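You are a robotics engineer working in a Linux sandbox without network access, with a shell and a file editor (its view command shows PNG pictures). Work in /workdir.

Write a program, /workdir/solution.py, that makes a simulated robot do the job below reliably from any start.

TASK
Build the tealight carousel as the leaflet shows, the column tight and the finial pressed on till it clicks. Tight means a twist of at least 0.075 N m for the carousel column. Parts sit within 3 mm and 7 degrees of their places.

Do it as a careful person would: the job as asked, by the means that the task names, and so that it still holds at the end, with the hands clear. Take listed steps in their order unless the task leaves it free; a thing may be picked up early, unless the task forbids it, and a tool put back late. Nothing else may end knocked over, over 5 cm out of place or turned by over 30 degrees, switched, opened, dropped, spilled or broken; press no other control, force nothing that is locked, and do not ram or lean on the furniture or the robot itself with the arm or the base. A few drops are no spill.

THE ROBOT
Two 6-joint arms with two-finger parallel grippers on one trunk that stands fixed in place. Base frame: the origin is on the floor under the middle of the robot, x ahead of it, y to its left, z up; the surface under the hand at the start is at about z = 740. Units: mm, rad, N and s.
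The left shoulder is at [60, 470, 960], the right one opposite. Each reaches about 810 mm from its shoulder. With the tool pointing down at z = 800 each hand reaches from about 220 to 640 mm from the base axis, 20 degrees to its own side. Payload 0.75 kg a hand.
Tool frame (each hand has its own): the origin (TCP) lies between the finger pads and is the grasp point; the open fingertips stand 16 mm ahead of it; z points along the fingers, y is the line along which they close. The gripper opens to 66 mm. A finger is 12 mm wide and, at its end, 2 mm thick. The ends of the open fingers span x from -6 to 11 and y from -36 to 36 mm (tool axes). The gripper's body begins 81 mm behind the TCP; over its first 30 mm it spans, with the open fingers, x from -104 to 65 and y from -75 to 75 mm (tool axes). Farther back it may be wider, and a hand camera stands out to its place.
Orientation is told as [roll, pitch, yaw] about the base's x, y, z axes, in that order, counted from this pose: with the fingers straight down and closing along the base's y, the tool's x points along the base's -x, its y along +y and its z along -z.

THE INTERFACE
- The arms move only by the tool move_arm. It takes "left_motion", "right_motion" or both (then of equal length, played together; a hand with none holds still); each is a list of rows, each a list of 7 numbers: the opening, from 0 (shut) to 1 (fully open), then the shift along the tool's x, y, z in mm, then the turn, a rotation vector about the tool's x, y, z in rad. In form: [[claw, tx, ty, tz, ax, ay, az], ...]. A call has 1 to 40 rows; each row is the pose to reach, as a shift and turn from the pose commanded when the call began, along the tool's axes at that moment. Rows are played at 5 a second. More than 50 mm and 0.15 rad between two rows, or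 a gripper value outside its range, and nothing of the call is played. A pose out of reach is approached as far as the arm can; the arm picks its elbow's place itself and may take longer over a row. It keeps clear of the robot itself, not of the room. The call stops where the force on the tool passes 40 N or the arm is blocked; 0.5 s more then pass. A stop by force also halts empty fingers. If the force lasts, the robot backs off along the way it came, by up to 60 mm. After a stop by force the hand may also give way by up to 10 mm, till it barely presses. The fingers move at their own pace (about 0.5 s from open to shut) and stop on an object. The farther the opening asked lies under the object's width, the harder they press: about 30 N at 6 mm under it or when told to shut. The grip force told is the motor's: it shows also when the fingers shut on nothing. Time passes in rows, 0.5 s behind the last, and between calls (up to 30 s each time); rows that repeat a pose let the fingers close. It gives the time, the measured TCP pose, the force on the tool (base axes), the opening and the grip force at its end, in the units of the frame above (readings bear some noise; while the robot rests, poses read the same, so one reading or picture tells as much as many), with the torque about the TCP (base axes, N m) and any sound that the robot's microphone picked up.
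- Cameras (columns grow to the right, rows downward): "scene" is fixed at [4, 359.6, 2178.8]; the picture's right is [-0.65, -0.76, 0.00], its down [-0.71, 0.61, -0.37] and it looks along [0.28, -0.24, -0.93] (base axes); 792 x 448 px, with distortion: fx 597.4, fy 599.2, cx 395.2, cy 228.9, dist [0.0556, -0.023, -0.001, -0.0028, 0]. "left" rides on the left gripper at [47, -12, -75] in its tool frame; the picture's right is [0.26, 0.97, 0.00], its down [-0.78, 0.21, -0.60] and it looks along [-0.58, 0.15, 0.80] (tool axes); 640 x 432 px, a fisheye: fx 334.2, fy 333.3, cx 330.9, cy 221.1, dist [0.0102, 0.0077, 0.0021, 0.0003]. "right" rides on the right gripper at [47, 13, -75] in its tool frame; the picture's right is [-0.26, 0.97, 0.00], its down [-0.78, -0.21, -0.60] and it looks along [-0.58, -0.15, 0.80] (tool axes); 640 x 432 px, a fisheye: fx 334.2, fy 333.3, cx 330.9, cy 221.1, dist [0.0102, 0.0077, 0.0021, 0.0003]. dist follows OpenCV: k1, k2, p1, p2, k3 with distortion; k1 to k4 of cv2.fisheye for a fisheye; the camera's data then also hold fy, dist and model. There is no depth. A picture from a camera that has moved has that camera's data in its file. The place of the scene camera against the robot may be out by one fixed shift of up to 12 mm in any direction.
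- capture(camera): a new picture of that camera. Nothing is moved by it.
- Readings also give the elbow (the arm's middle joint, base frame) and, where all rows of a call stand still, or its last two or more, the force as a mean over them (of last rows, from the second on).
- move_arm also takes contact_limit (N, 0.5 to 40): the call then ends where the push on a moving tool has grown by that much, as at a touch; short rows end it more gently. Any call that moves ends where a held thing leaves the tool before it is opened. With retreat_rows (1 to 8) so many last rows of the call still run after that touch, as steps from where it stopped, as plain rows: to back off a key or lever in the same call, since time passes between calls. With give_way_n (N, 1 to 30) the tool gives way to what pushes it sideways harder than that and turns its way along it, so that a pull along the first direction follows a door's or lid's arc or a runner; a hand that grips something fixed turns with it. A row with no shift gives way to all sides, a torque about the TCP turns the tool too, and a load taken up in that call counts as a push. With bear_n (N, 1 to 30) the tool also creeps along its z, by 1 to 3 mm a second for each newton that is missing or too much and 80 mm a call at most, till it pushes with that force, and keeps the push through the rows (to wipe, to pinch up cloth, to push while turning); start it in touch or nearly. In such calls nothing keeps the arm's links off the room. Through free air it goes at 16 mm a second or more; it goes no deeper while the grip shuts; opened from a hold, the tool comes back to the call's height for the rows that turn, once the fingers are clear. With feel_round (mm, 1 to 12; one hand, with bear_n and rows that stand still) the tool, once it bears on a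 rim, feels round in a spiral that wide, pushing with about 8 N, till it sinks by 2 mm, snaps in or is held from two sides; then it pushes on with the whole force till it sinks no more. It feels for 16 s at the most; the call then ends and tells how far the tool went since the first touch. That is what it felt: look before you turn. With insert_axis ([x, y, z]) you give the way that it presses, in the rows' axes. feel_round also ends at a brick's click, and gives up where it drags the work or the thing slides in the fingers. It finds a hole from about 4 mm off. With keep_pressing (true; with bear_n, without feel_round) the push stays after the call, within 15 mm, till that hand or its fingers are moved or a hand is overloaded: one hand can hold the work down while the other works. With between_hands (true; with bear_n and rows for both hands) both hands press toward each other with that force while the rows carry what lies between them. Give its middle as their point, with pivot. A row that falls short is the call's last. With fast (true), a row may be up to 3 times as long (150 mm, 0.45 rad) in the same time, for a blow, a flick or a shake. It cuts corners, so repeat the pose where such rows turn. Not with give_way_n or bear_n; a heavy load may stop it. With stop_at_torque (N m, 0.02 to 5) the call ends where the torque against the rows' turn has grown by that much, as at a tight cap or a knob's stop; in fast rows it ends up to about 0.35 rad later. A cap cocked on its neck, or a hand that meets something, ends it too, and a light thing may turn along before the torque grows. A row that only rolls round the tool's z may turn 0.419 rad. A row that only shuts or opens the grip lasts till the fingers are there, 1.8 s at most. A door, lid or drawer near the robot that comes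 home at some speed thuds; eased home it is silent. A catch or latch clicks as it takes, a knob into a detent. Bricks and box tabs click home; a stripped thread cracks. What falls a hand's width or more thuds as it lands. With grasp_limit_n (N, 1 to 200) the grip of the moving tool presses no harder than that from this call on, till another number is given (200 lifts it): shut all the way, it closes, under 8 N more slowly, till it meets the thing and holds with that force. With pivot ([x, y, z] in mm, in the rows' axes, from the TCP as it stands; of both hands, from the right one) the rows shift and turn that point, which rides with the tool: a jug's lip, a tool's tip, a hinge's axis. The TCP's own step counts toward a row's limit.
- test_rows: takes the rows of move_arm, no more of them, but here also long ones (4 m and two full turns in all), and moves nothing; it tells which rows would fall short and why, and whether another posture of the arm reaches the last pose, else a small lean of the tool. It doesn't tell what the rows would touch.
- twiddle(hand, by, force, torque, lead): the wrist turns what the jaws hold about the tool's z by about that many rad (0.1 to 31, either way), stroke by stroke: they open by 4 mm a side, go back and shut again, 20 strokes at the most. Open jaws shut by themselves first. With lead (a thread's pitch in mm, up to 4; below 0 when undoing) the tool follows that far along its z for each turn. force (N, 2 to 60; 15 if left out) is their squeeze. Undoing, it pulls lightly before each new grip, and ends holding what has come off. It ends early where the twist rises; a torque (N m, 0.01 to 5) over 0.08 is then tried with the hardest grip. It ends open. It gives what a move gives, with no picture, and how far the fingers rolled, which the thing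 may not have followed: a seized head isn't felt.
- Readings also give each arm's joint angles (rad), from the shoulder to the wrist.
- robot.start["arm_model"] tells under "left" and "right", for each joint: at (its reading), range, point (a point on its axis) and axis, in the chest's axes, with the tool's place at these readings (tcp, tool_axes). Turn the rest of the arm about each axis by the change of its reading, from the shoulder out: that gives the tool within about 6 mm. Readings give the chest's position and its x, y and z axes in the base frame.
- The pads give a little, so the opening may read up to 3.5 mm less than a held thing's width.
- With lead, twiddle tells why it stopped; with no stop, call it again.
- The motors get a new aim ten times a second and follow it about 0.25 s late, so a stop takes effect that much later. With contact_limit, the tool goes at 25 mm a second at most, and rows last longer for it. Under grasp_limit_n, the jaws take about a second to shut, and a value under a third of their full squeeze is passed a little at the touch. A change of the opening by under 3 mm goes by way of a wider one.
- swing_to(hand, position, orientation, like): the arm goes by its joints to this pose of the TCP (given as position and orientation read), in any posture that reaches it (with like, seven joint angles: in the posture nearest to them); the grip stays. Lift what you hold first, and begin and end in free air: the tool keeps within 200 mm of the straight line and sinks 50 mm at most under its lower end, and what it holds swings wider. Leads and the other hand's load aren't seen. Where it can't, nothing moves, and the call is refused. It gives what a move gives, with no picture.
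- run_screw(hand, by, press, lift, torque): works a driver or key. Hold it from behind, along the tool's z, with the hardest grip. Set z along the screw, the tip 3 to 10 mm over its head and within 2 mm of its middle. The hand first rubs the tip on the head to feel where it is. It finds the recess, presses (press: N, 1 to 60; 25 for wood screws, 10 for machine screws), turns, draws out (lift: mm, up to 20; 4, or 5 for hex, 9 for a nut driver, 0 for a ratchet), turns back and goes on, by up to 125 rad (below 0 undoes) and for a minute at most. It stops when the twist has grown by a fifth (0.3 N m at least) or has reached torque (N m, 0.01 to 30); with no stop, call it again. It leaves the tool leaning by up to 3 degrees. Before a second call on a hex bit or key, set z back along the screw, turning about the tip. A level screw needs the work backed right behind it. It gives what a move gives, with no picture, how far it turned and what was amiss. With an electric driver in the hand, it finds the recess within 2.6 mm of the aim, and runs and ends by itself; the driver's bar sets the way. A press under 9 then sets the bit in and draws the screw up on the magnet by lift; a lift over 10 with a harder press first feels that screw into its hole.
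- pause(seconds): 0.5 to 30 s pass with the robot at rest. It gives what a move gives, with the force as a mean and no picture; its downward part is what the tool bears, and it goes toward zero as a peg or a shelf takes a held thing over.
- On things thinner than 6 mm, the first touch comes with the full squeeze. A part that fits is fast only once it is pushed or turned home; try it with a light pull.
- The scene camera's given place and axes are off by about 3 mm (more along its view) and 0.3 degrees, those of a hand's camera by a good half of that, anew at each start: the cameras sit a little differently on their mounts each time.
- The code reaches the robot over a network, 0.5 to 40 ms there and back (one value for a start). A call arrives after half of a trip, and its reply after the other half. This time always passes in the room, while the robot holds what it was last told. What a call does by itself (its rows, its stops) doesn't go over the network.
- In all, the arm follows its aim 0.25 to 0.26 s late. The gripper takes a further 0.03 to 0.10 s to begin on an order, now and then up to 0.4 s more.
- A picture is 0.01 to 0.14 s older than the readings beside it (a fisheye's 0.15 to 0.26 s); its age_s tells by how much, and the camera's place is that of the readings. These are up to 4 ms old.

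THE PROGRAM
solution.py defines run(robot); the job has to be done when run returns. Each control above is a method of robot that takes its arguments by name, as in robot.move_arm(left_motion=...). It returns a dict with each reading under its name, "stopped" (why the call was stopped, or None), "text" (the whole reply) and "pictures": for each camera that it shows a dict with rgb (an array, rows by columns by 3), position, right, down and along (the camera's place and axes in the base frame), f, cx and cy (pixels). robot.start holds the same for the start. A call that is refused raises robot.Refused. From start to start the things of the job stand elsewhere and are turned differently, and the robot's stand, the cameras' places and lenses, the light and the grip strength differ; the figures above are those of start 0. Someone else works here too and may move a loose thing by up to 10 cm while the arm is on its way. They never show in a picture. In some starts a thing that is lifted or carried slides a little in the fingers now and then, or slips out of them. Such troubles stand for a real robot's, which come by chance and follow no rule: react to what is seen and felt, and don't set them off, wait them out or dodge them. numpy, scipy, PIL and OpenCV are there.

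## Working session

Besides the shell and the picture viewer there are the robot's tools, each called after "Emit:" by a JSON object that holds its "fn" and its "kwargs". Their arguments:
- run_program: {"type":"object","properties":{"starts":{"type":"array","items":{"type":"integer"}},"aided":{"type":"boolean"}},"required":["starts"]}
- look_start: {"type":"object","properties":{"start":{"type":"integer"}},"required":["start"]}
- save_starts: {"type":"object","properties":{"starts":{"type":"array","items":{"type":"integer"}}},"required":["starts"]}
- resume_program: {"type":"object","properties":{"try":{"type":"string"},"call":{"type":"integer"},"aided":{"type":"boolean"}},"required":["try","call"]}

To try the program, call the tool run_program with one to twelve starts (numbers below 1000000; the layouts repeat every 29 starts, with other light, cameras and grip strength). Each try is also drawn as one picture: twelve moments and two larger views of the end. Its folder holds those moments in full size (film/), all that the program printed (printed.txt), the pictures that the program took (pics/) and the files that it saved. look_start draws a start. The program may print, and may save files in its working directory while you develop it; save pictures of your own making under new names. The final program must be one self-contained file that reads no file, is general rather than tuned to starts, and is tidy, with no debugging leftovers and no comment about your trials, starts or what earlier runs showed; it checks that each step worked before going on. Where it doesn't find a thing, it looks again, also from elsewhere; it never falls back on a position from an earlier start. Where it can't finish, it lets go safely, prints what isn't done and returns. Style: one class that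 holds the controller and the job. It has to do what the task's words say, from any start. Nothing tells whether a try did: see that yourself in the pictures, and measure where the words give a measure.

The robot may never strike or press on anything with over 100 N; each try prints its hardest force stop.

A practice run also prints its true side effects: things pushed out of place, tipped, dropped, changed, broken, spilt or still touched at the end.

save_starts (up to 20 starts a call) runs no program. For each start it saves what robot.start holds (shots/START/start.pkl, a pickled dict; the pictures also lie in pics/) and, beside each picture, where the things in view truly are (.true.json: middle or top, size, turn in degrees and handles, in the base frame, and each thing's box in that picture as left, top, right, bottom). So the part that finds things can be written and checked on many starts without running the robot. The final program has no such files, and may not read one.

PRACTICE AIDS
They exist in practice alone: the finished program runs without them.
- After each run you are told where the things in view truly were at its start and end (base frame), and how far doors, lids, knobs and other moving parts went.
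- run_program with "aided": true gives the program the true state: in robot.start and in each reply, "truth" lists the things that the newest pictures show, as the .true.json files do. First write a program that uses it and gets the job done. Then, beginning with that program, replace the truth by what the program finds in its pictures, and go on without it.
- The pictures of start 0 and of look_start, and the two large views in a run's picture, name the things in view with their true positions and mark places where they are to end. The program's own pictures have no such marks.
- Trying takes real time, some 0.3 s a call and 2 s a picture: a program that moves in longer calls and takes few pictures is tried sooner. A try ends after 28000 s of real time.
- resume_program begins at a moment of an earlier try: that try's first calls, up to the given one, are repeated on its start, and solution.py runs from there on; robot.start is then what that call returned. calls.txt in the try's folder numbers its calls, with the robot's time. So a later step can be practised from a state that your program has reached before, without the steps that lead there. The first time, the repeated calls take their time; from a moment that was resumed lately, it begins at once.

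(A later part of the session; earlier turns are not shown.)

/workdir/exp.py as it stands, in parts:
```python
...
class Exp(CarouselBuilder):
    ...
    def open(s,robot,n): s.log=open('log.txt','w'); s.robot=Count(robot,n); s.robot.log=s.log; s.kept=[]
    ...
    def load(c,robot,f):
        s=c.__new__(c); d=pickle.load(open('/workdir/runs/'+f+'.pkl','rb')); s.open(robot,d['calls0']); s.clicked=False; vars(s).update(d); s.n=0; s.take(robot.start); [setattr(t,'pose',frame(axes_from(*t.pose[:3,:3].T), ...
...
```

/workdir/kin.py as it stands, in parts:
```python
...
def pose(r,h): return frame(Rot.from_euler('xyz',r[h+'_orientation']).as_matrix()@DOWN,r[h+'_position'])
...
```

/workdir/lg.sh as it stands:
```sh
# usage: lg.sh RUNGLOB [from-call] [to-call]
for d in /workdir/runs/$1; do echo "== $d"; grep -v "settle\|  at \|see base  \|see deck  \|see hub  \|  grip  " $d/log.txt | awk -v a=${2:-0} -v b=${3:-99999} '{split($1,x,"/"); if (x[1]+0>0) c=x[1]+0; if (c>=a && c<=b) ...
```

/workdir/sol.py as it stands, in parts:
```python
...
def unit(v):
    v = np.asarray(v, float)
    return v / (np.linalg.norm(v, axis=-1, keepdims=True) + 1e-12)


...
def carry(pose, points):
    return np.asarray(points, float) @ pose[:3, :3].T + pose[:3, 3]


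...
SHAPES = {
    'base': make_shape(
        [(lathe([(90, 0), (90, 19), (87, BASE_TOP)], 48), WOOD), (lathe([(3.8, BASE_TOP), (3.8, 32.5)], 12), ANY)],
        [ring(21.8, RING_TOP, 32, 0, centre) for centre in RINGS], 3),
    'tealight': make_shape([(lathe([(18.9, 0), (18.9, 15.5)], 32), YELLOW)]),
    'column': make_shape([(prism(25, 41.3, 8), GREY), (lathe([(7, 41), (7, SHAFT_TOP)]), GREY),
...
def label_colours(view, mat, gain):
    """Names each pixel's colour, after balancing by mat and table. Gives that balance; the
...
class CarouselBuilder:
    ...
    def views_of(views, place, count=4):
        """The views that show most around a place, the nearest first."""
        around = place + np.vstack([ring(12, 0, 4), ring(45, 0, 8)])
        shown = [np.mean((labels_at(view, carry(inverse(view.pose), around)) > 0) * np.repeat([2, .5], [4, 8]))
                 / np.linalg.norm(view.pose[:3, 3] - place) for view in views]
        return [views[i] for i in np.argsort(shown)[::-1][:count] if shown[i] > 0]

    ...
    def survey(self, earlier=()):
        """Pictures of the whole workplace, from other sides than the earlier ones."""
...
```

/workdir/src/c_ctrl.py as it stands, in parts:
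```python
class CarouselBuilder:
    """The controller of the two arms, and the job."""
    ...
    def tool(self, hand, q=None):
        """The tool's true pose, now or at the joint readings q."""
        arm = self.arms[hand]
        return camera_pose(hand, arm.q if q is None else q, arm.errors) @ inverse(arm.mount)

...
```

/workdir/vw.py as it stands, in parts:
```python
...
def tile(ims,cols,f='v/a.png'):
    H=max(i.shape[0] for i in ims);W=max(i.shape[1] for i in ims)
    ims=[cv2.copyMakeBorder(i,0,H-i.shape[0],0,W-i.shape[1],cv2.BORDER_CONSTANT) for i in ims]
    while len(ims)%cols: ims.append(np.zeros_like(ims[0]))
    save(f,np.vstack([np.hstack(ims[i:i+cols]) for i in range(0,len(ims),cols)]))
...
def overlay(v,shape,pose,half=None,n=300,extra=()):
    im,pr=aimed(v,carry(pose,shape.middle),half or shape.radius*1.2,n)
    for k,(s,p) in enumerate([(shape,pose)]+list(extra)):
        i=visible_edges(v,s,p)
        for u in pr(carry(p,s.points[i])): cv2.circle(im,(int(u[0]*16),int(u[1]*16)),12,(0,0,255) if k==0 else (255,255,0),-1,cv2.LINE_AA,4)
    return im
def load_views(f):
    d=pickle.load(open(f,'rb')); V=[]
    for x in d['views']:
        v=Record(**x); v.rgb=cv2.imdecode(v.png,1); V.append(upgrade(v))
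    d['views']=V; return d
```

```bash
cd /workdir; sh lg.sh 032_start5 | grep -v "see tea\|see tul\|see col\|MARK\|SEAT\|pressed" | cut -c1-170 | uniq
```

```text
== /workdir/runs/032_start5
34/66s survey xxxxxxxxxxxxxx
34/66s  find tealight 14 0.58 [315.  55. 740.] [-0. -0. -2.] [o0]
34/66s PICK tealight right lean 0 w38 cost 8.8 open 52 [373. -78. 748.] roll 0 relay
44/99s  lay down
54/119s  find tealight 2 0.76 [ 362. -143.  748.] [-0.  0. -3.] [o3]
54/119s PICK base right lean -24 w8 cost 2.1 open 22 [514. -17. 748.] roll -0 
70/148s PICK tealight right lean 0 w38 cost 4.2 open 52 [ 362. -143.  748.] roll -0 
103/185s PICK tealight left lean 0 w38 cost 5.3 open 52 [315.  55. 740.] roll -0 
181/273s PICK tealight right lean -12 w38 cost 5.5 open 52 [ 568. -283.  748.] roll -0 
211/314s PICK tealight left lean 12 w38 cost 6.4 open 52 [324. 211. 748.] roll 2 
247/369s PICK column left lean -24 w14 cost 2.6 open 28 [618. 108. 748.] roll 0 
277/410s PICK column right lean 0 w25 cost 0.0 open 44 [418. -16. 770.] roll 0 
379/554s   screw 0.28 q6 -1.99 [-0.2 -2.1  3.9]
383/558s PICK deck left lean -24 w25 cost 2.3 open 39 [567. 399. 740.] roll 0 
424/620s PICK tulip right lean -12 w15 cost 2.6 open 29 [ 600. -436.  740.] roll -0 
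452/663s   turned deck -6
452/663s PICK tulip right lean -12 w15 cost 3.1 open 29 [ 548. -196.  748.] roll 0 
485/703s PICK tulip right lean -24 w15 cost 6.8 open 29 [ 675. -369.  748.] roll 0 
488/711s   (surprise 61) [-2.4 -0.3 -1.7  0.1 -1.1  0.1]
514/742s   turned deck -120
514/742s PICK hub right lean -12 w54 cost 1.7 open 66 [ 530. -488.  740.] roll -0 
543/780s PICK vane right lean 12 w7 cost 4.0 open 21 [ 404. -442.  754.] roll -10 
545/785s   see vane  [-1.4  0.1 -0.7 -5.3 -3.1 -2.1] t0.59 a0.50 s0.73 n157 [o105]
571/819s   turned hub -3
571/819s PICK vane right lean 0 w7 cost 7.6 open 21 [ 413. -298.  766.] roll -2 
574/828s   see vane  [ 0.1  0.3  0.2  1.5  0.3 -0.3] t0.87 a0.89 s0.89 n131 [o117]
605/863s PICK vane left lean -12 w7 cost 8.3 open 21 [413. 152. 766.] roll -1 
609/876s   see vane  [-0.1  0.1  0.3  0.4  0.2 -0.2] t0.78 a0.82 s0.80 n117 [o129]
638/910s PICK vane right lean -180 w13 cost 18.4 open 22 [ 424. -215.  753.] roll -87 relay
641/925s   see vane  [-0.2 -0.   0.3 -0.6 -0.2 -0.1] t0.78 a0.78 s0.81 n204 [o141]
650/935s  lay down
660/958s  find vane 2 0.91 [ 573. -323.  761.] [ -32.   12. -151.] [o143]
660/958s PICK vane right lean -12 w7 cost 4.2 open 21 [ 573. -323.  761.] roll -32 
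663/966s   see vane  [-0.1  0.2 -0.1  0.7  0.3  0.3] t0.81 a0.81 s0.85 n162 [o144]
690/998s PICK vane left lean -180 w14 cost 23.5 open 28 [352. 345. 752.] roll -88 relay
693/1014s   see vane  [ 0.   0.2 -0.1 -1.5 -0.6 -0.1] t0.79 a0.80 s0.81 n228 [o156]
703/1025s  lay down
713/1045s  find vane 2 0.88 [515. 172. 761.] [-32.  12. -58.] [o158]
713/1045s PICK vane left lean -24 w7 cost 9.1 open 21 [515. 172. 761.] roll -32 
716/1053s   see vane  [ 0.1 -0.  -0.  -0.3  0.8 -0. ] t0.72 a0.70 s0.78 n204 [o159]
730/1070s   see base NO [ 0.2  0.   0.   0.  -0.  -0.1] t0.00 a1.00 s0.00 n5 [o162]
736/1086s  find base 2 None None
738/1091s  find base 3 None None
740/1096s  find base 4 0.53 [417. -16. 748.] [ 0.  0. 83.] [o163]
740/1096s TROUBLE Trouble('the carousel has been moved')
740/1096s  lay down
751/1122s  find vane 2 0.88 [503. 156. 761.] [-32.  11. -30.] [o164]
751/1122s PICK vane left lean -24 w7 cost 8.2 open 21 [503. 156. 761.] roll -32 
753/1126s   see vane  [ 0.1  0.2  0.1 -0.2  0.3 -0.2] t0.77 a0.71 s0.86 n201 [o165]
765/1141s   see base NO [-0.1  0.3 -0.   0.   0.   0. ] t0.26 a1.00 s0.18 n5 [o168]
771/1157s  find base 2 None None
773/1162s  find base 3 None None
775/1167s  find base 4 0.53 [417. -16. 748.] [-0.  0. -7.] [o169]
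775/1167s TROUBLE Trouble('the carousel has been moved')
775/1167s  lay down
786/1193s  find vane 2 0.85 [501. 157. 761.] [-32.  11. -31.] [o170]
786/1193s PICK vane left lean -24 w7 cost 8.2 open 21 [501. 157. 761.] roll -32 
788/1198s   see vane  [ 0.1  0.3  0.2 -0.1  0.3 -0.3] t0.73 a0.71 s0.77 n199 [o171]
799/1213s   see base NO [ 0.   0.2 -0.   0.   0.   0. ] t0.28 a1.00 s0.18 n6 [o174]
805/1229s  find base 2 None None
807/1235s  find base 3 None None
809/1240s  find base 4 0.53 [417. -16. 748.] [ 0.  0. -8.] [o175]
809/1240s TROUBLE Trouble('the carousel has been moved')
809/1240s  lay down
820/1267s  find vane 2 0.85 [500. 156. 761.] [-32.  12. -30.] [o176]
820/1267s PICK vane left lean -24 w7 cost 8.1 open 21 [500. 156. 761.] roll -32 
822/1272s   see vane  [ 0.1  0.3  0.1 -0.3  0.3 -0.2] t0.72 a0.68 s0.79 n200 [o177]
834/1287s   see base NO [ 0.   0.2 -0.   0.  -0.  -0.5] t0.30 a1.00 s0.18 n8 [o180]
840/1303s  find base 2 None None
842/1308s  find base 3 None None
844/1313s  find base 4 0.52 [417. -16. 748.] [ 0.  0. -8.] [o181]
844/1313s TROUBLE Trouble('the carousel has been moved')
844/1313s  lay down
855/1340s  find vane 2 0.85 [501. 157. 761.] [-32.  11. -30.] [o182]
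855/1340s PICK vane left lean -24 w7 cost 8.2 open 21 [501. 157. 761.] roll -32 
857/1344s   see vane  [ 0.1  0.2  0.1 -0.1  0.2 -0.2] t0.73 a0.70 s0.80 n200 [o183]
869/1360s   see base NO [-0.1  0.3 -0.  -0.   0.   0.1] t0.24 a1.00 s0.18 n4 [o186]
875/1376s  find base 2 None None
877/1381s  find base 3 None None
879/1386s  find base 4 0.53 [417. -16. 748.] [-0.  0. -7.] [o187]
879/1386s TROUBLE Trouble('the carousel has been moved')
879/1386s  lay down
890/1412s  find vane 2 0.85 [501. 157. 761.] [-32.  12. -30.] [o188]
890/1412s PICK vane left lean -24 w7 cost 8.2 open 21 [501. 157. 761.] roll -32 
892/1417s   see vane  [ 0.1  0.2  0.1 -0.2  0.2 -0.2] t0.72 a0.68 s0.78 n199 [o189]
905/1433s   see base NO [-0.1  0.2 -0.  -0.   0.   0.5] t0.24 a1.00 s0.18 n4 [o192]
911/1449s  find base 2 None None
913/1454s  find base 3 None None
915/1460s  find base 4 0.53 [417. -16. 748.] [ 0.  0. 83.] [o193]
915/1460s TROUBLE Trouble('the carousel has been moved')
915/1460s  lay down
926/1486s  find vane 2 0.86 [503. 157. 761.] [-32.  12. -33.] [o194]
926/1486s PICK vane left lean -24 w7 cost 8.2 open 21 [503. 157. 761.] roll -32 
928/1491s   see vane  [ 0.1  0.2  0.2 -0.6  0.5 -0.1] t0.72 a0.69 s0.79 n200 [o195]
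941/1507s   see base NO [ 0.1  0.3 -0.  -0.   0.   0.4] t0.27 a1.00 s0.18 n5 [o198]
947/1522s  find base 2 None None
949/1527s  find base 3 None None
951/1533s  find base 4 0.53 [417. -16. 748.] [ 0.  0. 83.] [o199]
951/1533s TROUBLE Trouble('the carousel has been moved')
951/1533s  lay down
962/1559s  find vane 2 0.85 [501. 155. 761.] [-32.  12. -31.] [o200]
962/1559s PICK vane left lean -24 w7 cost 8.1 open 21 [501. 155. 761.] roll -32 
964/1564s   see vane  [ 0.   0.2  0.1 -0.6  0.4 -0.1] t0.73 a0.70 s0.78 n196 [o201]
977/1579s   see base NO [ 0.   0.1 -0.  -0.   0.   0.1] t0.28 a1.00 s0.18 n6 [o204]
983/1595s  find base 2 None None
985/1600s  find base 3 None None
987/1605s  find base 4 0.53 [417. -16. 748.] [ 0.  0. 83.] [o205]
987/1605s TROUBLE Trouble('the carousel has been moved')
987/1605s  lay down
998/1632s  find vane 2 0.88 [503. 156. 761.] [-32.  12. -31.] [o206]
998/1632s PICK vane left lean -24 w7 cost 8.2 open 21 [503. 156. 761.] roll -32 
1000/1637s   see vane  [ 0.1  0.2  0.2 -0.4  0.3 -0.1] t0.75 a0.69 s0.85 n199 [o207]
1012/1652s   see base NO [ 0.   0.1 -0.   0.  -0.  -0.2] t0.28 a1.00 s0.18 n6 [o210]
1018/1668s  find base 2 None None
1020/1673s  find base 3 None None
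1022/1679s  find base 4 0.53 [417. -16. 748.] [ 0.  0. 81.] [o211]
1022/1679s TROUBLE Trouble('the carousel has been moved')
1022/1679s  lay down
1033/1705s  find vane 2 0.87 [503. 156. 761.] [-32.  11. -30.] [o212]
```

```bash
cd /workdir; awk '{split($1,x,"/"); if (x[1]>=356 && x[1]<=459) print}' runs/032_start4/log.txt | grep -v "see " | cut -c1-900; echo; awk '{split($1,x,"/"); if (x[1]>=103 && x[1]<=181) print}' runs/032_start5/log.txt | grep -v "see base"| cut -c1-500; sed -n '420,440p' runs/032_start4/calls.txt | cut -c1-250; cat lb.py
```

```text
356/541s   SEAT deck [ 0.  -0.   0.  -0.1 -0.1 -0. ] t0.94 a0.96 s0.95 n283 [o57]
356/541s MARK m8 add tulip
356/541s PICK tulip right lean 0 w15 cost 2.8 open 29 [ 348. -359.  748.] roll 0 
363/554s    settle 3 -0.7 1.0 turn [ 0.5 -1.1  0.7] trim [ 2.2 -3. ]
365/557s    settle 2 0.7 0.8 turn [ 0.5 -1.8  0.4] trim [ 1.9 -4.8]
365/557s   at [-0.3  0.1  0.6 -0.5  1.8 -0.4]
368/560s   grip  [ 0.  -0.2  0.3  0.2  0.3  0. ] t0.66 a0.74 s0.67 n57 w13.6 1 [o59]
370/564s   grip  [-0.3 -0.1  0.4  0.1 -0.1  0. ] t0.66 a0.74 s0.67 n57 w13.6 1 [o60]
375/570s    settle 4 2.5 1.0 turn [ 0.7 -0.   0.3] trim [ 0.8 -4.5]
376/570s   grip  [ 0.   0.   0.4 -0.1  0.4  0. ] t0.67 a0.75 s0.68 n57 w13.6 1 [o63]
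391/585s   pressed left -3.1 14.0(0.8;-5) 13.6(1.2;-5) 14.2(1.1;-4) 14.2(2.6;-2) 11.8(1.8;-3) 10.0(0.2;-4) 8.5(0.8;-3) 5.8(0.4;-4) -0.4(0.7;-5) -0.9(0.3;-4) -1.1(0.5;-2) -1.3(0.1;1) -1.6(0.5;2) -2.8(1.0;3) -3.1(0.3;4)
395/589s   SEAT tulip [ 0.1  0.  -0.3 -0.4 -0.1  0.3] t0.59 a0.66 s0.59 n81 [o68]
395/589s MARK m9 add tulip
395/589s PICK tulip right lean 12 w15 cost 3.9 open 29 [ 393. -383.  743.] roll 4 
399/597s    settle 1 1.0 0.9 turn [ 0.3 -0.6  0.7] trim [ 1.1 -1.1]
403/602s    settle 4 -0.5 0.9 turn [ 0.1 -0.3  0.5] trim [ 1.6 -2.4]
403/602s   at [-0.  -0.9 -0.5 -0.1  0.3 -0.5]
406/605s   grip  [1.3 0.  1.6 0.6 4.7 0.1] t0.64 a0.72 s0.65 n60 w13.9 3 [o70]
408/613s   grip  [-0.6 -0.6  1.9  0.5  1.1  0.2] t0.71 a0.78 s0.74 n58 w13.9 3 [o71]
413/619s    settle 4 1.6 0.6 turn [ 0.4 -0.6  0.5] trim [-0.  -1.3]
414/619s   grip  [ 0.1 -0.   0.2  0.1  0.3  0. ] t0.72 a0.79 s0.75 n57 w13.9 1 [o74]
454/658s   pressed left -0.2 15.8(1.4;-8) 18.0(2.0;-6) 18.4(0.4;-2) 15.6(1.0;-7) 17.0(1.6;-10) 21.2(2.8;-7) 23.4(3.8;-6) 23.4(1.9;-4) 22.3(1.8;-7) 17.5(2.3;-7) 21.3(3.2;-5) 16.1(1.8;-9) 19.9(2.4;-6) 18.1(0.6;-4) 16.7(0.6;-5) 15.3(1.5;-14) 19.7(2.8;-8) 19.9(1.8;-7) 15.0(1.9;-11) 12.0(0.3;-4) 12.7(0.6;-7) 13.4(2.6;-8) 14.3(1.2;-4) 12.8(1.7;-8) 13.9(2.8;-9) 17.1(2.2;-10) 17.4(1.7;-8) 15.2(1.1;-6) 15.8(1.9;-8) 18.4(2.4;-8) 12.6(2.4;-14) 12.3(3.1;-11) 9.5(0.7;-9) 15.5(4.3;-13) 10.4(0.3;-27) 8.5(1.7;-19) 5.2(1.0;-19) 7.1(3.2;-8) 8.6(3.4;-19) -0.2(6.3;-16)
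459/664s   (surprise 67) [-1.1 -2.  -0.1 -0.   0.1 -0.2]
459/664s   turned deck 14
459/664s   SEAT tulip [-0.2  0.1 -0.6  0.9 -0.2 -0.4] t0.66 a0.73 s0.65 n86 [o79]
459/664s MARK m10 add tulip
459/664s PICK tulip right lean -24 w15 cost 8.1 open 29 [ 699. -364.  740.] roll -0 

103/185s   SEAT tealight [-0.1 -0.2  1.   2.6 -1.1 -0.6] t0.61 a0.49 s0.84 n80 [o13]
103/185s MARK m2 add tealight
103/185s PICK tealight left lean 0 w38 cost 5.3 open 52 [315.  55. 740.] roll -0 
107/198s   see tealight  [ 0.1  0.5  0.   0.  -0.   0.2] t0.62 a0.51 s0.81 n102 [o14]
109/201s    settle 1 0.9 0.5 turn [-0.1  0.1  0.4] trim [ 0.7 -0.4]
112/205s    settle 3 0.1 0.6 turn [-0.2  0.   0.4] trim [0.3 0. ]
112/205s   at [-0.5 -0.4  0.1  0.2 -0.  -0.4]
115/208s   grip  [ -1.9   0.    1.8  -0.5 -12.7  -0.1] t0.63 a0.65 s0.67 n79 w36.5 3 [o15]
117/211s   grip  [-0.5 -0.1 -1.3  0.  -2.6  0. ] t0.58 a0.69 s0.55 n71 w36.5 3 [o16]
121/216s    settle 3 -1.9 0.3 turn [-0.1 -0.2  0.4] trim [-0.3  0.1]
122/216s   grip  [ 0.1 -0.1 -0.6  0.  -0.5  0.1] t0.61 a0.75 s0.56 n71 w36.5 3 [o18]
135/229s   pressed left 2.4 4.9(0.5;-2) 3.1(0.8;-1) 2.8(1.1;1) 2.7(1.8;3) 2.7(2.3;5) 2.7(2.3;4) 2.6(2.1;6) 2.7(1.3;6) 2.5(2.1;6) 2.5(1.2;6) 2.4(2.2;6) 2.4(1.1;5) 2.4(1.7;5)
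140/234s    settle 2 0.1 0.4 turn [ 0.2 -0.1  0.2] trim [-0.9  1.4]
141/234s   grip  [ 0.1 -0.1 -0.3  0.1 -0.2  0.1] t0.64 a0.79 s0.58 n71 w36.5 3 [o20]
154/247s   pressed left 2.7 7.2(0.7;1) 3.4(0.7;-1) 3.1(0.4;1) 3.1(0.8;4) 3.0(1.2;6) 3.0(1.4;6) 2.9(1.1;5) 2.9(2.4;5) 2.8(1.9;4) 2.8(1.7;8) 2.7(3.0;7) 2.7(0.6;7) 2.7(2.4;6)
161/254s    settle 4 2.4 0.2 turn [-0.1 -0.1  0.5] trim [-0.3  1.3]
162/254s   grip  [ 0.1 -0.  -0.2 -0.   0.1  0. ] t0.57 a0.64 s0.59 n53 w36.5 3 [o22]
177/269s   pressed left 2.3 11.0(0.5;-1) 8.4(0.6;-0) 5.9(0.9;-1) 3.3(0.6;-1) 3.0(1.1;2) 2.8(1.2;4) 2.8(1.4;6) 2.9(1.6;5) 2.9(1.1;5) 2.8(1.7;7) 2.8(2.3;6) 2.6(1.7;7) 2.4(3.0;6) 2.2(0.8;6) 2.3(1.9;6)
181/273s   SEAT tealight [ 0.2  0.  -2.6  0.3  1.2  0.8] t0.79 a0.78 s0.91 n64 [o25]
181/273s MARK m3 add tealight
181/273s PICK tealight right lean -12 w38 cost 5.5 open 52 [ 568. -283.  748.] roll -0 
420 625.6 s move_arm
421 626.5 s move_arm
422 627.4 s move_arm
423 628.3 s move_arm
424 629.2 s move_arm
425 630.2 s move_arm
426 631.1 s move_arm
427 632.0 s move_arm
428 633.0 s move_arm
429 634.1 s move_arm
430 635.0 s move_arm
431 636.0 s move_arm
432 636.9 s move_arm
433 637.8 s move_arm
434 638.7 s move_arm
435 639.7 s move_arm
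436 640.6 s move_arm
437 641.5 s move_arm
438 642.7 s move_arm
439 643.6 s move_arm
440 644.5 s move_arm
import sys,glob
from vw import *
PAL=np.array([[0,0,0],[170,110,50],[255,150,200],[220,0,0],[255,230,0],[120,255,150],[130,130,130],[150,130,0],[0,100,110],[235,235,235],[120,120,255]],np.uint8)
ims=[]
for a in sys.argv[1:] if __name__=="__main__" else ():
    r,n=a.split(':'); d=load_views(glob.glob('runs/%s/v%04d.pkl'%(r,int(n)))[0]); v=d['views'][0]
    label_colours(v,d['mat'],d['arms'][v.hand].gain); ims+=[v.rgb,PAL[v.labels]]
if ims: tile(ims,2)
```

```bash
cd /workdir; cat vw.py | head -40; python - <<'EOF'
from vw import *
np.set_printoptions(precision=3,suppress=True,linewidth=170)
for n in (376,414,459):
    d=load_views('runs/032_start4/v%04d.pkl'%n); a=d['arms']['right']; print(n,a.q,a.aim-a.q,a.trim,a.push,'\n',d['views'][0].tool[:3])
for r in ('032_start2','032_start4'):
    import glob,pickle
    f=sorted(glob.glob('runs/%s/m*.pkl'%r),key=lambda s:int(s.split('/m')[-1][:-4]))[-1]
    d=pickle.load(open(f,'rb')); print(f,d['mat'])
    for t in d['things']:
        if not t.fitted: print(t.kind,t.pose[:3,3].round(),Rotation.from_matrix(t.pose[:3,:3]).as_euler('xyz',True).round(),getattr(t,'trust',0))
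EOF
```

```text
from sol import *
import pickle
np.set_printoptions(precision=2,suppress=True,linewidth=170)
def save(f,rgb): cv2.imwrite(f,np.ascontiguousarray(rgb[:,:,::-1]))
def tile(ims,cols,f='v/a.png'):
    H=max(i.shape[0] for i in ims);W=max(i.shape[1] for i in ims)
    ims=[cv2.copyMakeBorder(i,0,H-i.shape[0],0,W-i.shape[1],cv2.BORDER_CONSTANT) for i in ims]
    while len(ims)%cols: ims.append(np.zeros_like(ims[0]))
    save(f,np.vstack([np.hstack(ims[i:i+cols]) for i in range(0,len(ims),cols)]))
def aimed(v,P,half,n=300):
    """pinhole view aimed at P, upright; returns image and a projector"""
    P=np.array(P,float); c=v.pose[:3,3]; z=unit(P-c); x=np.cross(z,UP); x=unit(x) if np.linalg.norm(x)>.05 else -v.pose[:3,0]; y=np.cross(z,x); d=np.linalg.norm(P-c)
    g=(np.arange(n)-(n-1)/2)*2*half/n; G=P+g[None,:,None]*x+g[:,None,None]*y
    uv=project(v,G).astype(np.float32); im=cv2.remap(v.rgb,uv[...,0],uv[...,1],cv2.INTER_CUBIC)
    def pr(X):
        X=np.asarray(X,float)-c; s=d/(X@z); return np.stack([X@x*s,X@y*s],-1)*n/2/half+(n-1)/2
    return im,pr
def upgrade(v):
    v.screens=[]
    return v
def ortho(v,T,a,b,s=4,tick=10,gam=1):
    """picture resampled on the xy plane of frame T"""
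    X,Y=np.meshgrid(np.arange(a[0],a[1],1/s),np.arange(b[1],b[0],-1/s)); uv=project(v,carry(T,np.stack([X,Y,0*X],-1))).astype(np.float32)
    im=cv2.remap(v.rgb,uv[...,0],uv[...,1],cv2.INTER_CUBIC); im=((im/255)**gam*255).astype(np.uint8); o=im.copy()
    for x in range(int(np.ceil(a[0]/tick))*tick,int(a[1]),tick): u=int((x-a[0])*s); cv2.line(o,(u,0),(u,9999),(0,0,255)); cv2.putText(im,str(x),(u+1,10),0,.33,(255,0,0))
    for y in range(int(np.ceil(b[0]/tick))*tick,int(b[1]),tick): u=int((b[1]-y)*s); cv2.line(o,(0,u),(9999,u),(0,0,255)); cv2.putText(im,str(y),(0,u-1),0,.33,(255,0,0))
    return cv2.addWeighted(im,.78,o,.22,0)
def overlay(v,shape,pose,half=None,n=300,extra=()):
    im,pr=aimed(v,carry(pose,shape.middle),half or shape.radius*1.2,n)
    for k,(s,p) in enumerate([(shape,pose)]+list(extra)):
        i=visible_edges(v,s,p)
        for u in pr(carry(p,s.points[i])): cv2.circle(im,(int(u[0]*16),int(u[1]*16)),12,(0,0,255) if k==0 else (255,255,0),-1,cv2.LINE_AA,4)
    return im
def load_views(f):
    d=pickle.load(open(f,'rb')); V=[]
    for x in d['views']:
        v=Record(**x); v.rgb=cv2.imdecode(v.png,1); V.append(upgrade(v))
    d['views']=V; return d
376 [0.916 0.847 0.877 0.062 1.432 0.02 ] [ 0.    -0.015 -0.009  0.003 -0.004 -0.004] [ 0.     0.     0.     0.001 -0.004  0.   ] [ 0.  1.  0.  0.  0. -0.] 
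 [[ -0.585  -0.811  -0.023 379.217]
 [ -0.81    0.585  -0.033 -14.212]
 [  0.04   -0.001  -0.999 866.001]]
414 [0.918 0.938 0.705 0.16  1.407 2.144] [-0.    -0.02  -0.009  0.001 -0.001 -0.008] [ 0.     0.     0.    -0.    -0.001  0.   ] [ 0.  1.  0. -0.  0.  0.] 
 [[ -0.373   0.927  -0.035 384.504]
 [  0.921   0.375   0.107  26.096]
 [  0.112   0.008  -0.994 866.775]]
459 [0.918 1.048 0.385 0.165 1.659 2.165] [ 0.    -0.021 -0.043 -0.     0.016  0.004] [ 0.     0.     0.    -0.    -0.007  0.   ] [0. 0. 0. 0. 0. 0.] 
 [[ -0.372   0.926  -0.066 383.004]
 [  0.924   0.376   0.075  26.405]
 [  0.095  -0.033  -0.995 897.945]]
runs/032_start2/m7.pkl [501.705  -5.012]
vane rack [412. 250. 748.] [0. 0. 0.] 0
vane rack [ 412. -260.  748.] [0. 0. 0.] 0
tulip rack [ 617. -295.  748.] [0. 0. 0.] 0
hub [ 550. -150.  748.] [-0. -0.  3.] 0.9264194805905848
tulip [ 563. -310.  748.] [ 0. -0. -4.] 0.8146757045288994
tulip [ 470. -369.  748.] [ 0. -0.  9.] 0.7580013393311633
tulip [ 371. -382.  748.] [-0. -0.  7.] 0.6452372851082928
finial [535. 264. 748.] [-0. -0.  7.] 0.7988691435719388
vane [549. 367. 761.] [-33.  11. 168.] 0.8612999603964072
vane [412. 310. 766.] [-1.  0.  0.] 0.8680028919788306
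vane [ 340. -160.  762.] [ -0.   7. -53.] 0.8636465542714947
vane [ 547. -446.  753.] [-30.   7.  48.] 0.871043137860799
vane [452. 141. 753.] [-87. -13.  70.] 0.8658217557983405
deck [629. 399. 758.] [174.   6.  40.] 0.8900590269276485
vane [649. 289. 761.] [-31.  12. 176.] 0.8659187967110507
runs/032_start4/m16.pkl [489.76    7.084]
vane rack [400. 262. 748.] [0. 0. 0.] 0
vane rack [ 400. -248.  748.] [0. 0. 0.] 0
tulip rack [ 605. -283.  748.] [0. 0. 0.] 0
finial [462. 149. 748.] [ 0. -0. -5.] 0.7545091674744013
vane [521. 428. 751.] [136.  -1.  22.] 0.7041632055719913
vane [407. 425. 752.] [139.  -0.   8.] 0.6646310476331181
```

```bash
cd /workdir; cat > t12.py <<'EOF'
# t12.py RUN kind : overlays of the loose things of a kind in the survey
import sys,glob
from t6 import *
ims=[]
for a in sys.argv[1:]:
    r,kind=a.split(':'); V=load_views(glob.glob('runs/%s/survey.pkl'%r)[0])['views']; d=pickle.load(open(glob.glob('runs/%s/m0.pkl'%r)[0],'rb')); g={h:np.ones(3,np.float32) for h in HANDS}
    for v in V: g[v.hand]=label_colours(v,d['mat'],g[v.hand])
    for t in d['things']:
        if t.kind==kind and (kind!='vane' or abs(Rotation.from_matrix(t.pose[:3,:3]).as_euler('xyz',True)[0])>100):
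            for v in CarouselBuilder.views_of(V,carry(t.pose,SHAPES[kind].middle),4): ims.append(overlay(v,SHAPES[kind],t.pose,n=300))
tile(ims,4)
EOF
python t12.py 032_start2:deck 032_start4:vane; python - <<'EOF'
import json
for k in range(29):
    T=json.load(open('/workdir/shots/%d/pics/000_scene.true.json'%k))['things']
    print(k,[(t['name'].split()[-1],[round(x) for x in t['centre']],round(t['tilt'])) for t in T if t.get('tilt',0)>(60 if 'vane' in t['name'] and 0 else 8) and (t['name']!='card vane' or t['tilt']>100)])
EOF
```

```text
0 [('vane', [645, -360, 758], 110)]
1 []
2 [('tealight', [325, 254, 755], 25), ('deck', [632, 403, 759], 9)]
3 []
4 [('vane', [463, 423, 750], 138), ('vane', [575, 435, 750], 138)]
5 [('tealight', [317, 48, 753], 17), ('tealight', [323, 203, 755], 23)]
6 [('tealight', [273, 58, 755], 22)]
7 [('deck', [639, 349, 759], 10)]
8 []
9 []
10 [('tealight', [274, -229, 755], 24)]
11 [('deck', [685, 236, 760], 11)]
12 [('tealight', [270, 267, 754], 19)]
13 []
14 [('vane', [322, -479, 761], 106)]
15 []
16 []
17 []
18 [('deck', [626, 373, 760], 10)]
19 []
20 [('tealight', [317, 77, 753], 17)]
21 [('tealight', [270, 87, 754], 19), ('vane', [366, -437, 750], 138)]
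22 []
23 [('tealight', [274, -156, 755], 25)]
24 []
25 []
26 [('tealight', [319, 209, 754], 18), ('deck', [683, 316, 760], 10)]
27 []
28 [('tealight', [273, -99, 755], 23), ('hub', [483, -494, 757], 14)]
```

View /workdir/v/a.png

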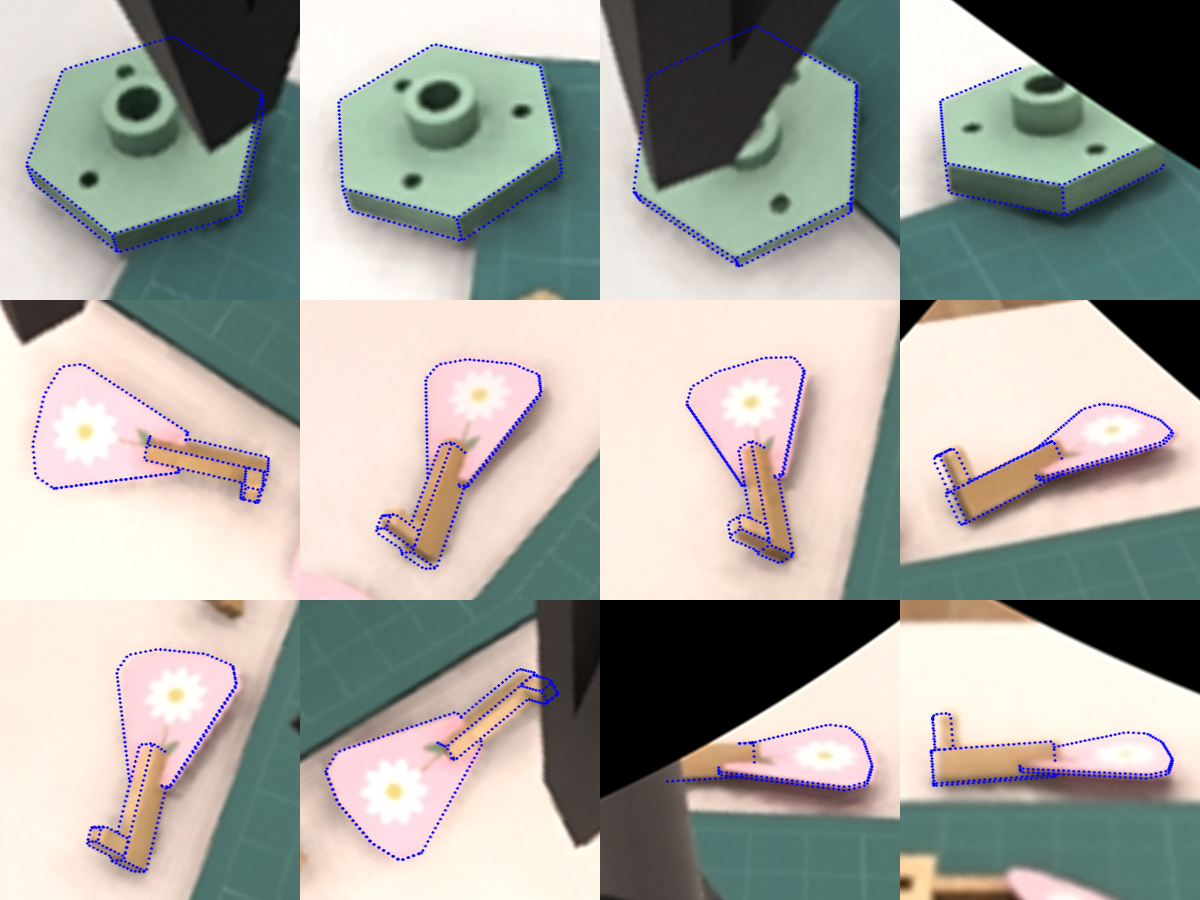

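```bash
cd /workdir; head -12 runs/032_start2/log.txt | cut -c1-200; python - <<'EOF'
from vw import *
import glob
ims=[]
for r,n in (('032_start1',417),('032_start1',420),('032_start4',489),('032_start5',514),('032_start1',354),('032_start1',382),('032_start1',368),('032_start4',376)):
    f=glob.glob('runs/%s/v%04d.pkl'%(r,n))
    if not f: print('no',r,n); continue
    d=load_views(f[0]); v=d['views'][0]
    T=[t.pose if t.hand is None else v.tool@d['arms'][t.hand].grip for t in d['things'] if t.kind=='tulip']
    p=min(T,key=lambda p:np.linalg.norm(p[:3,3]-v.pose[:3,3])); print(np.degrees(np.arccos(unit(v.pose[:3,3]-carry(p,[0,0,30]))@p[:3,2])).round())
    ims.append(overlay(v,SHAPES['tulip'],p,half=22,n=400))
tile(ims,4)
im=cv2.imread('shots/21/pics/000_scene.png'); cv2.imwrite('v/b.png',cv2.resize(im[20:400,250:700],None,fx=2.4,fy=2.4,interpolation=cv2.INTER_CUBIC))
EOF
```

```text
35/70s survey xxxxxxxxxxxxxx
35/70s  find deck 14 None None
66/160s survey xxxxxxxxxxxxxx
66/160s  find deck 28 None None
66/160s MARK m0 place_base 
66/160s PICK tealight left lean 12 w38 cost 9.3 open 52 [390.  49. 748.] roll 0 relay
69/176s   see tealight  [ 0.2  0.5  0.   0.  -0.  -0.2] t0.85 a0.91 s0.89 n64 [o0]
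73/180s    settle 3 -1.1 0.5 turn [ 0.  -0.4  0.7] trim [ 0.4 -1.2]
76/184s    settle 3 0.6 0.5 turn [ 0.7 -1.1  0.7] trim [ 0.5 -2.4]
76/184s   at [ 0.8 -0.   0.5 -0.7  1.1 -0.7]
79/188s   grip  [ 0.4  0.  -1.3 -0.  -1.6 -0.1] t0.77 a1.00 s0.66 n74 w36.5 1 [o1]
79/188s  lay down
40.0
32.0
28.0
32.0
19.0
33.0
no 032_start1 368
29.0
```

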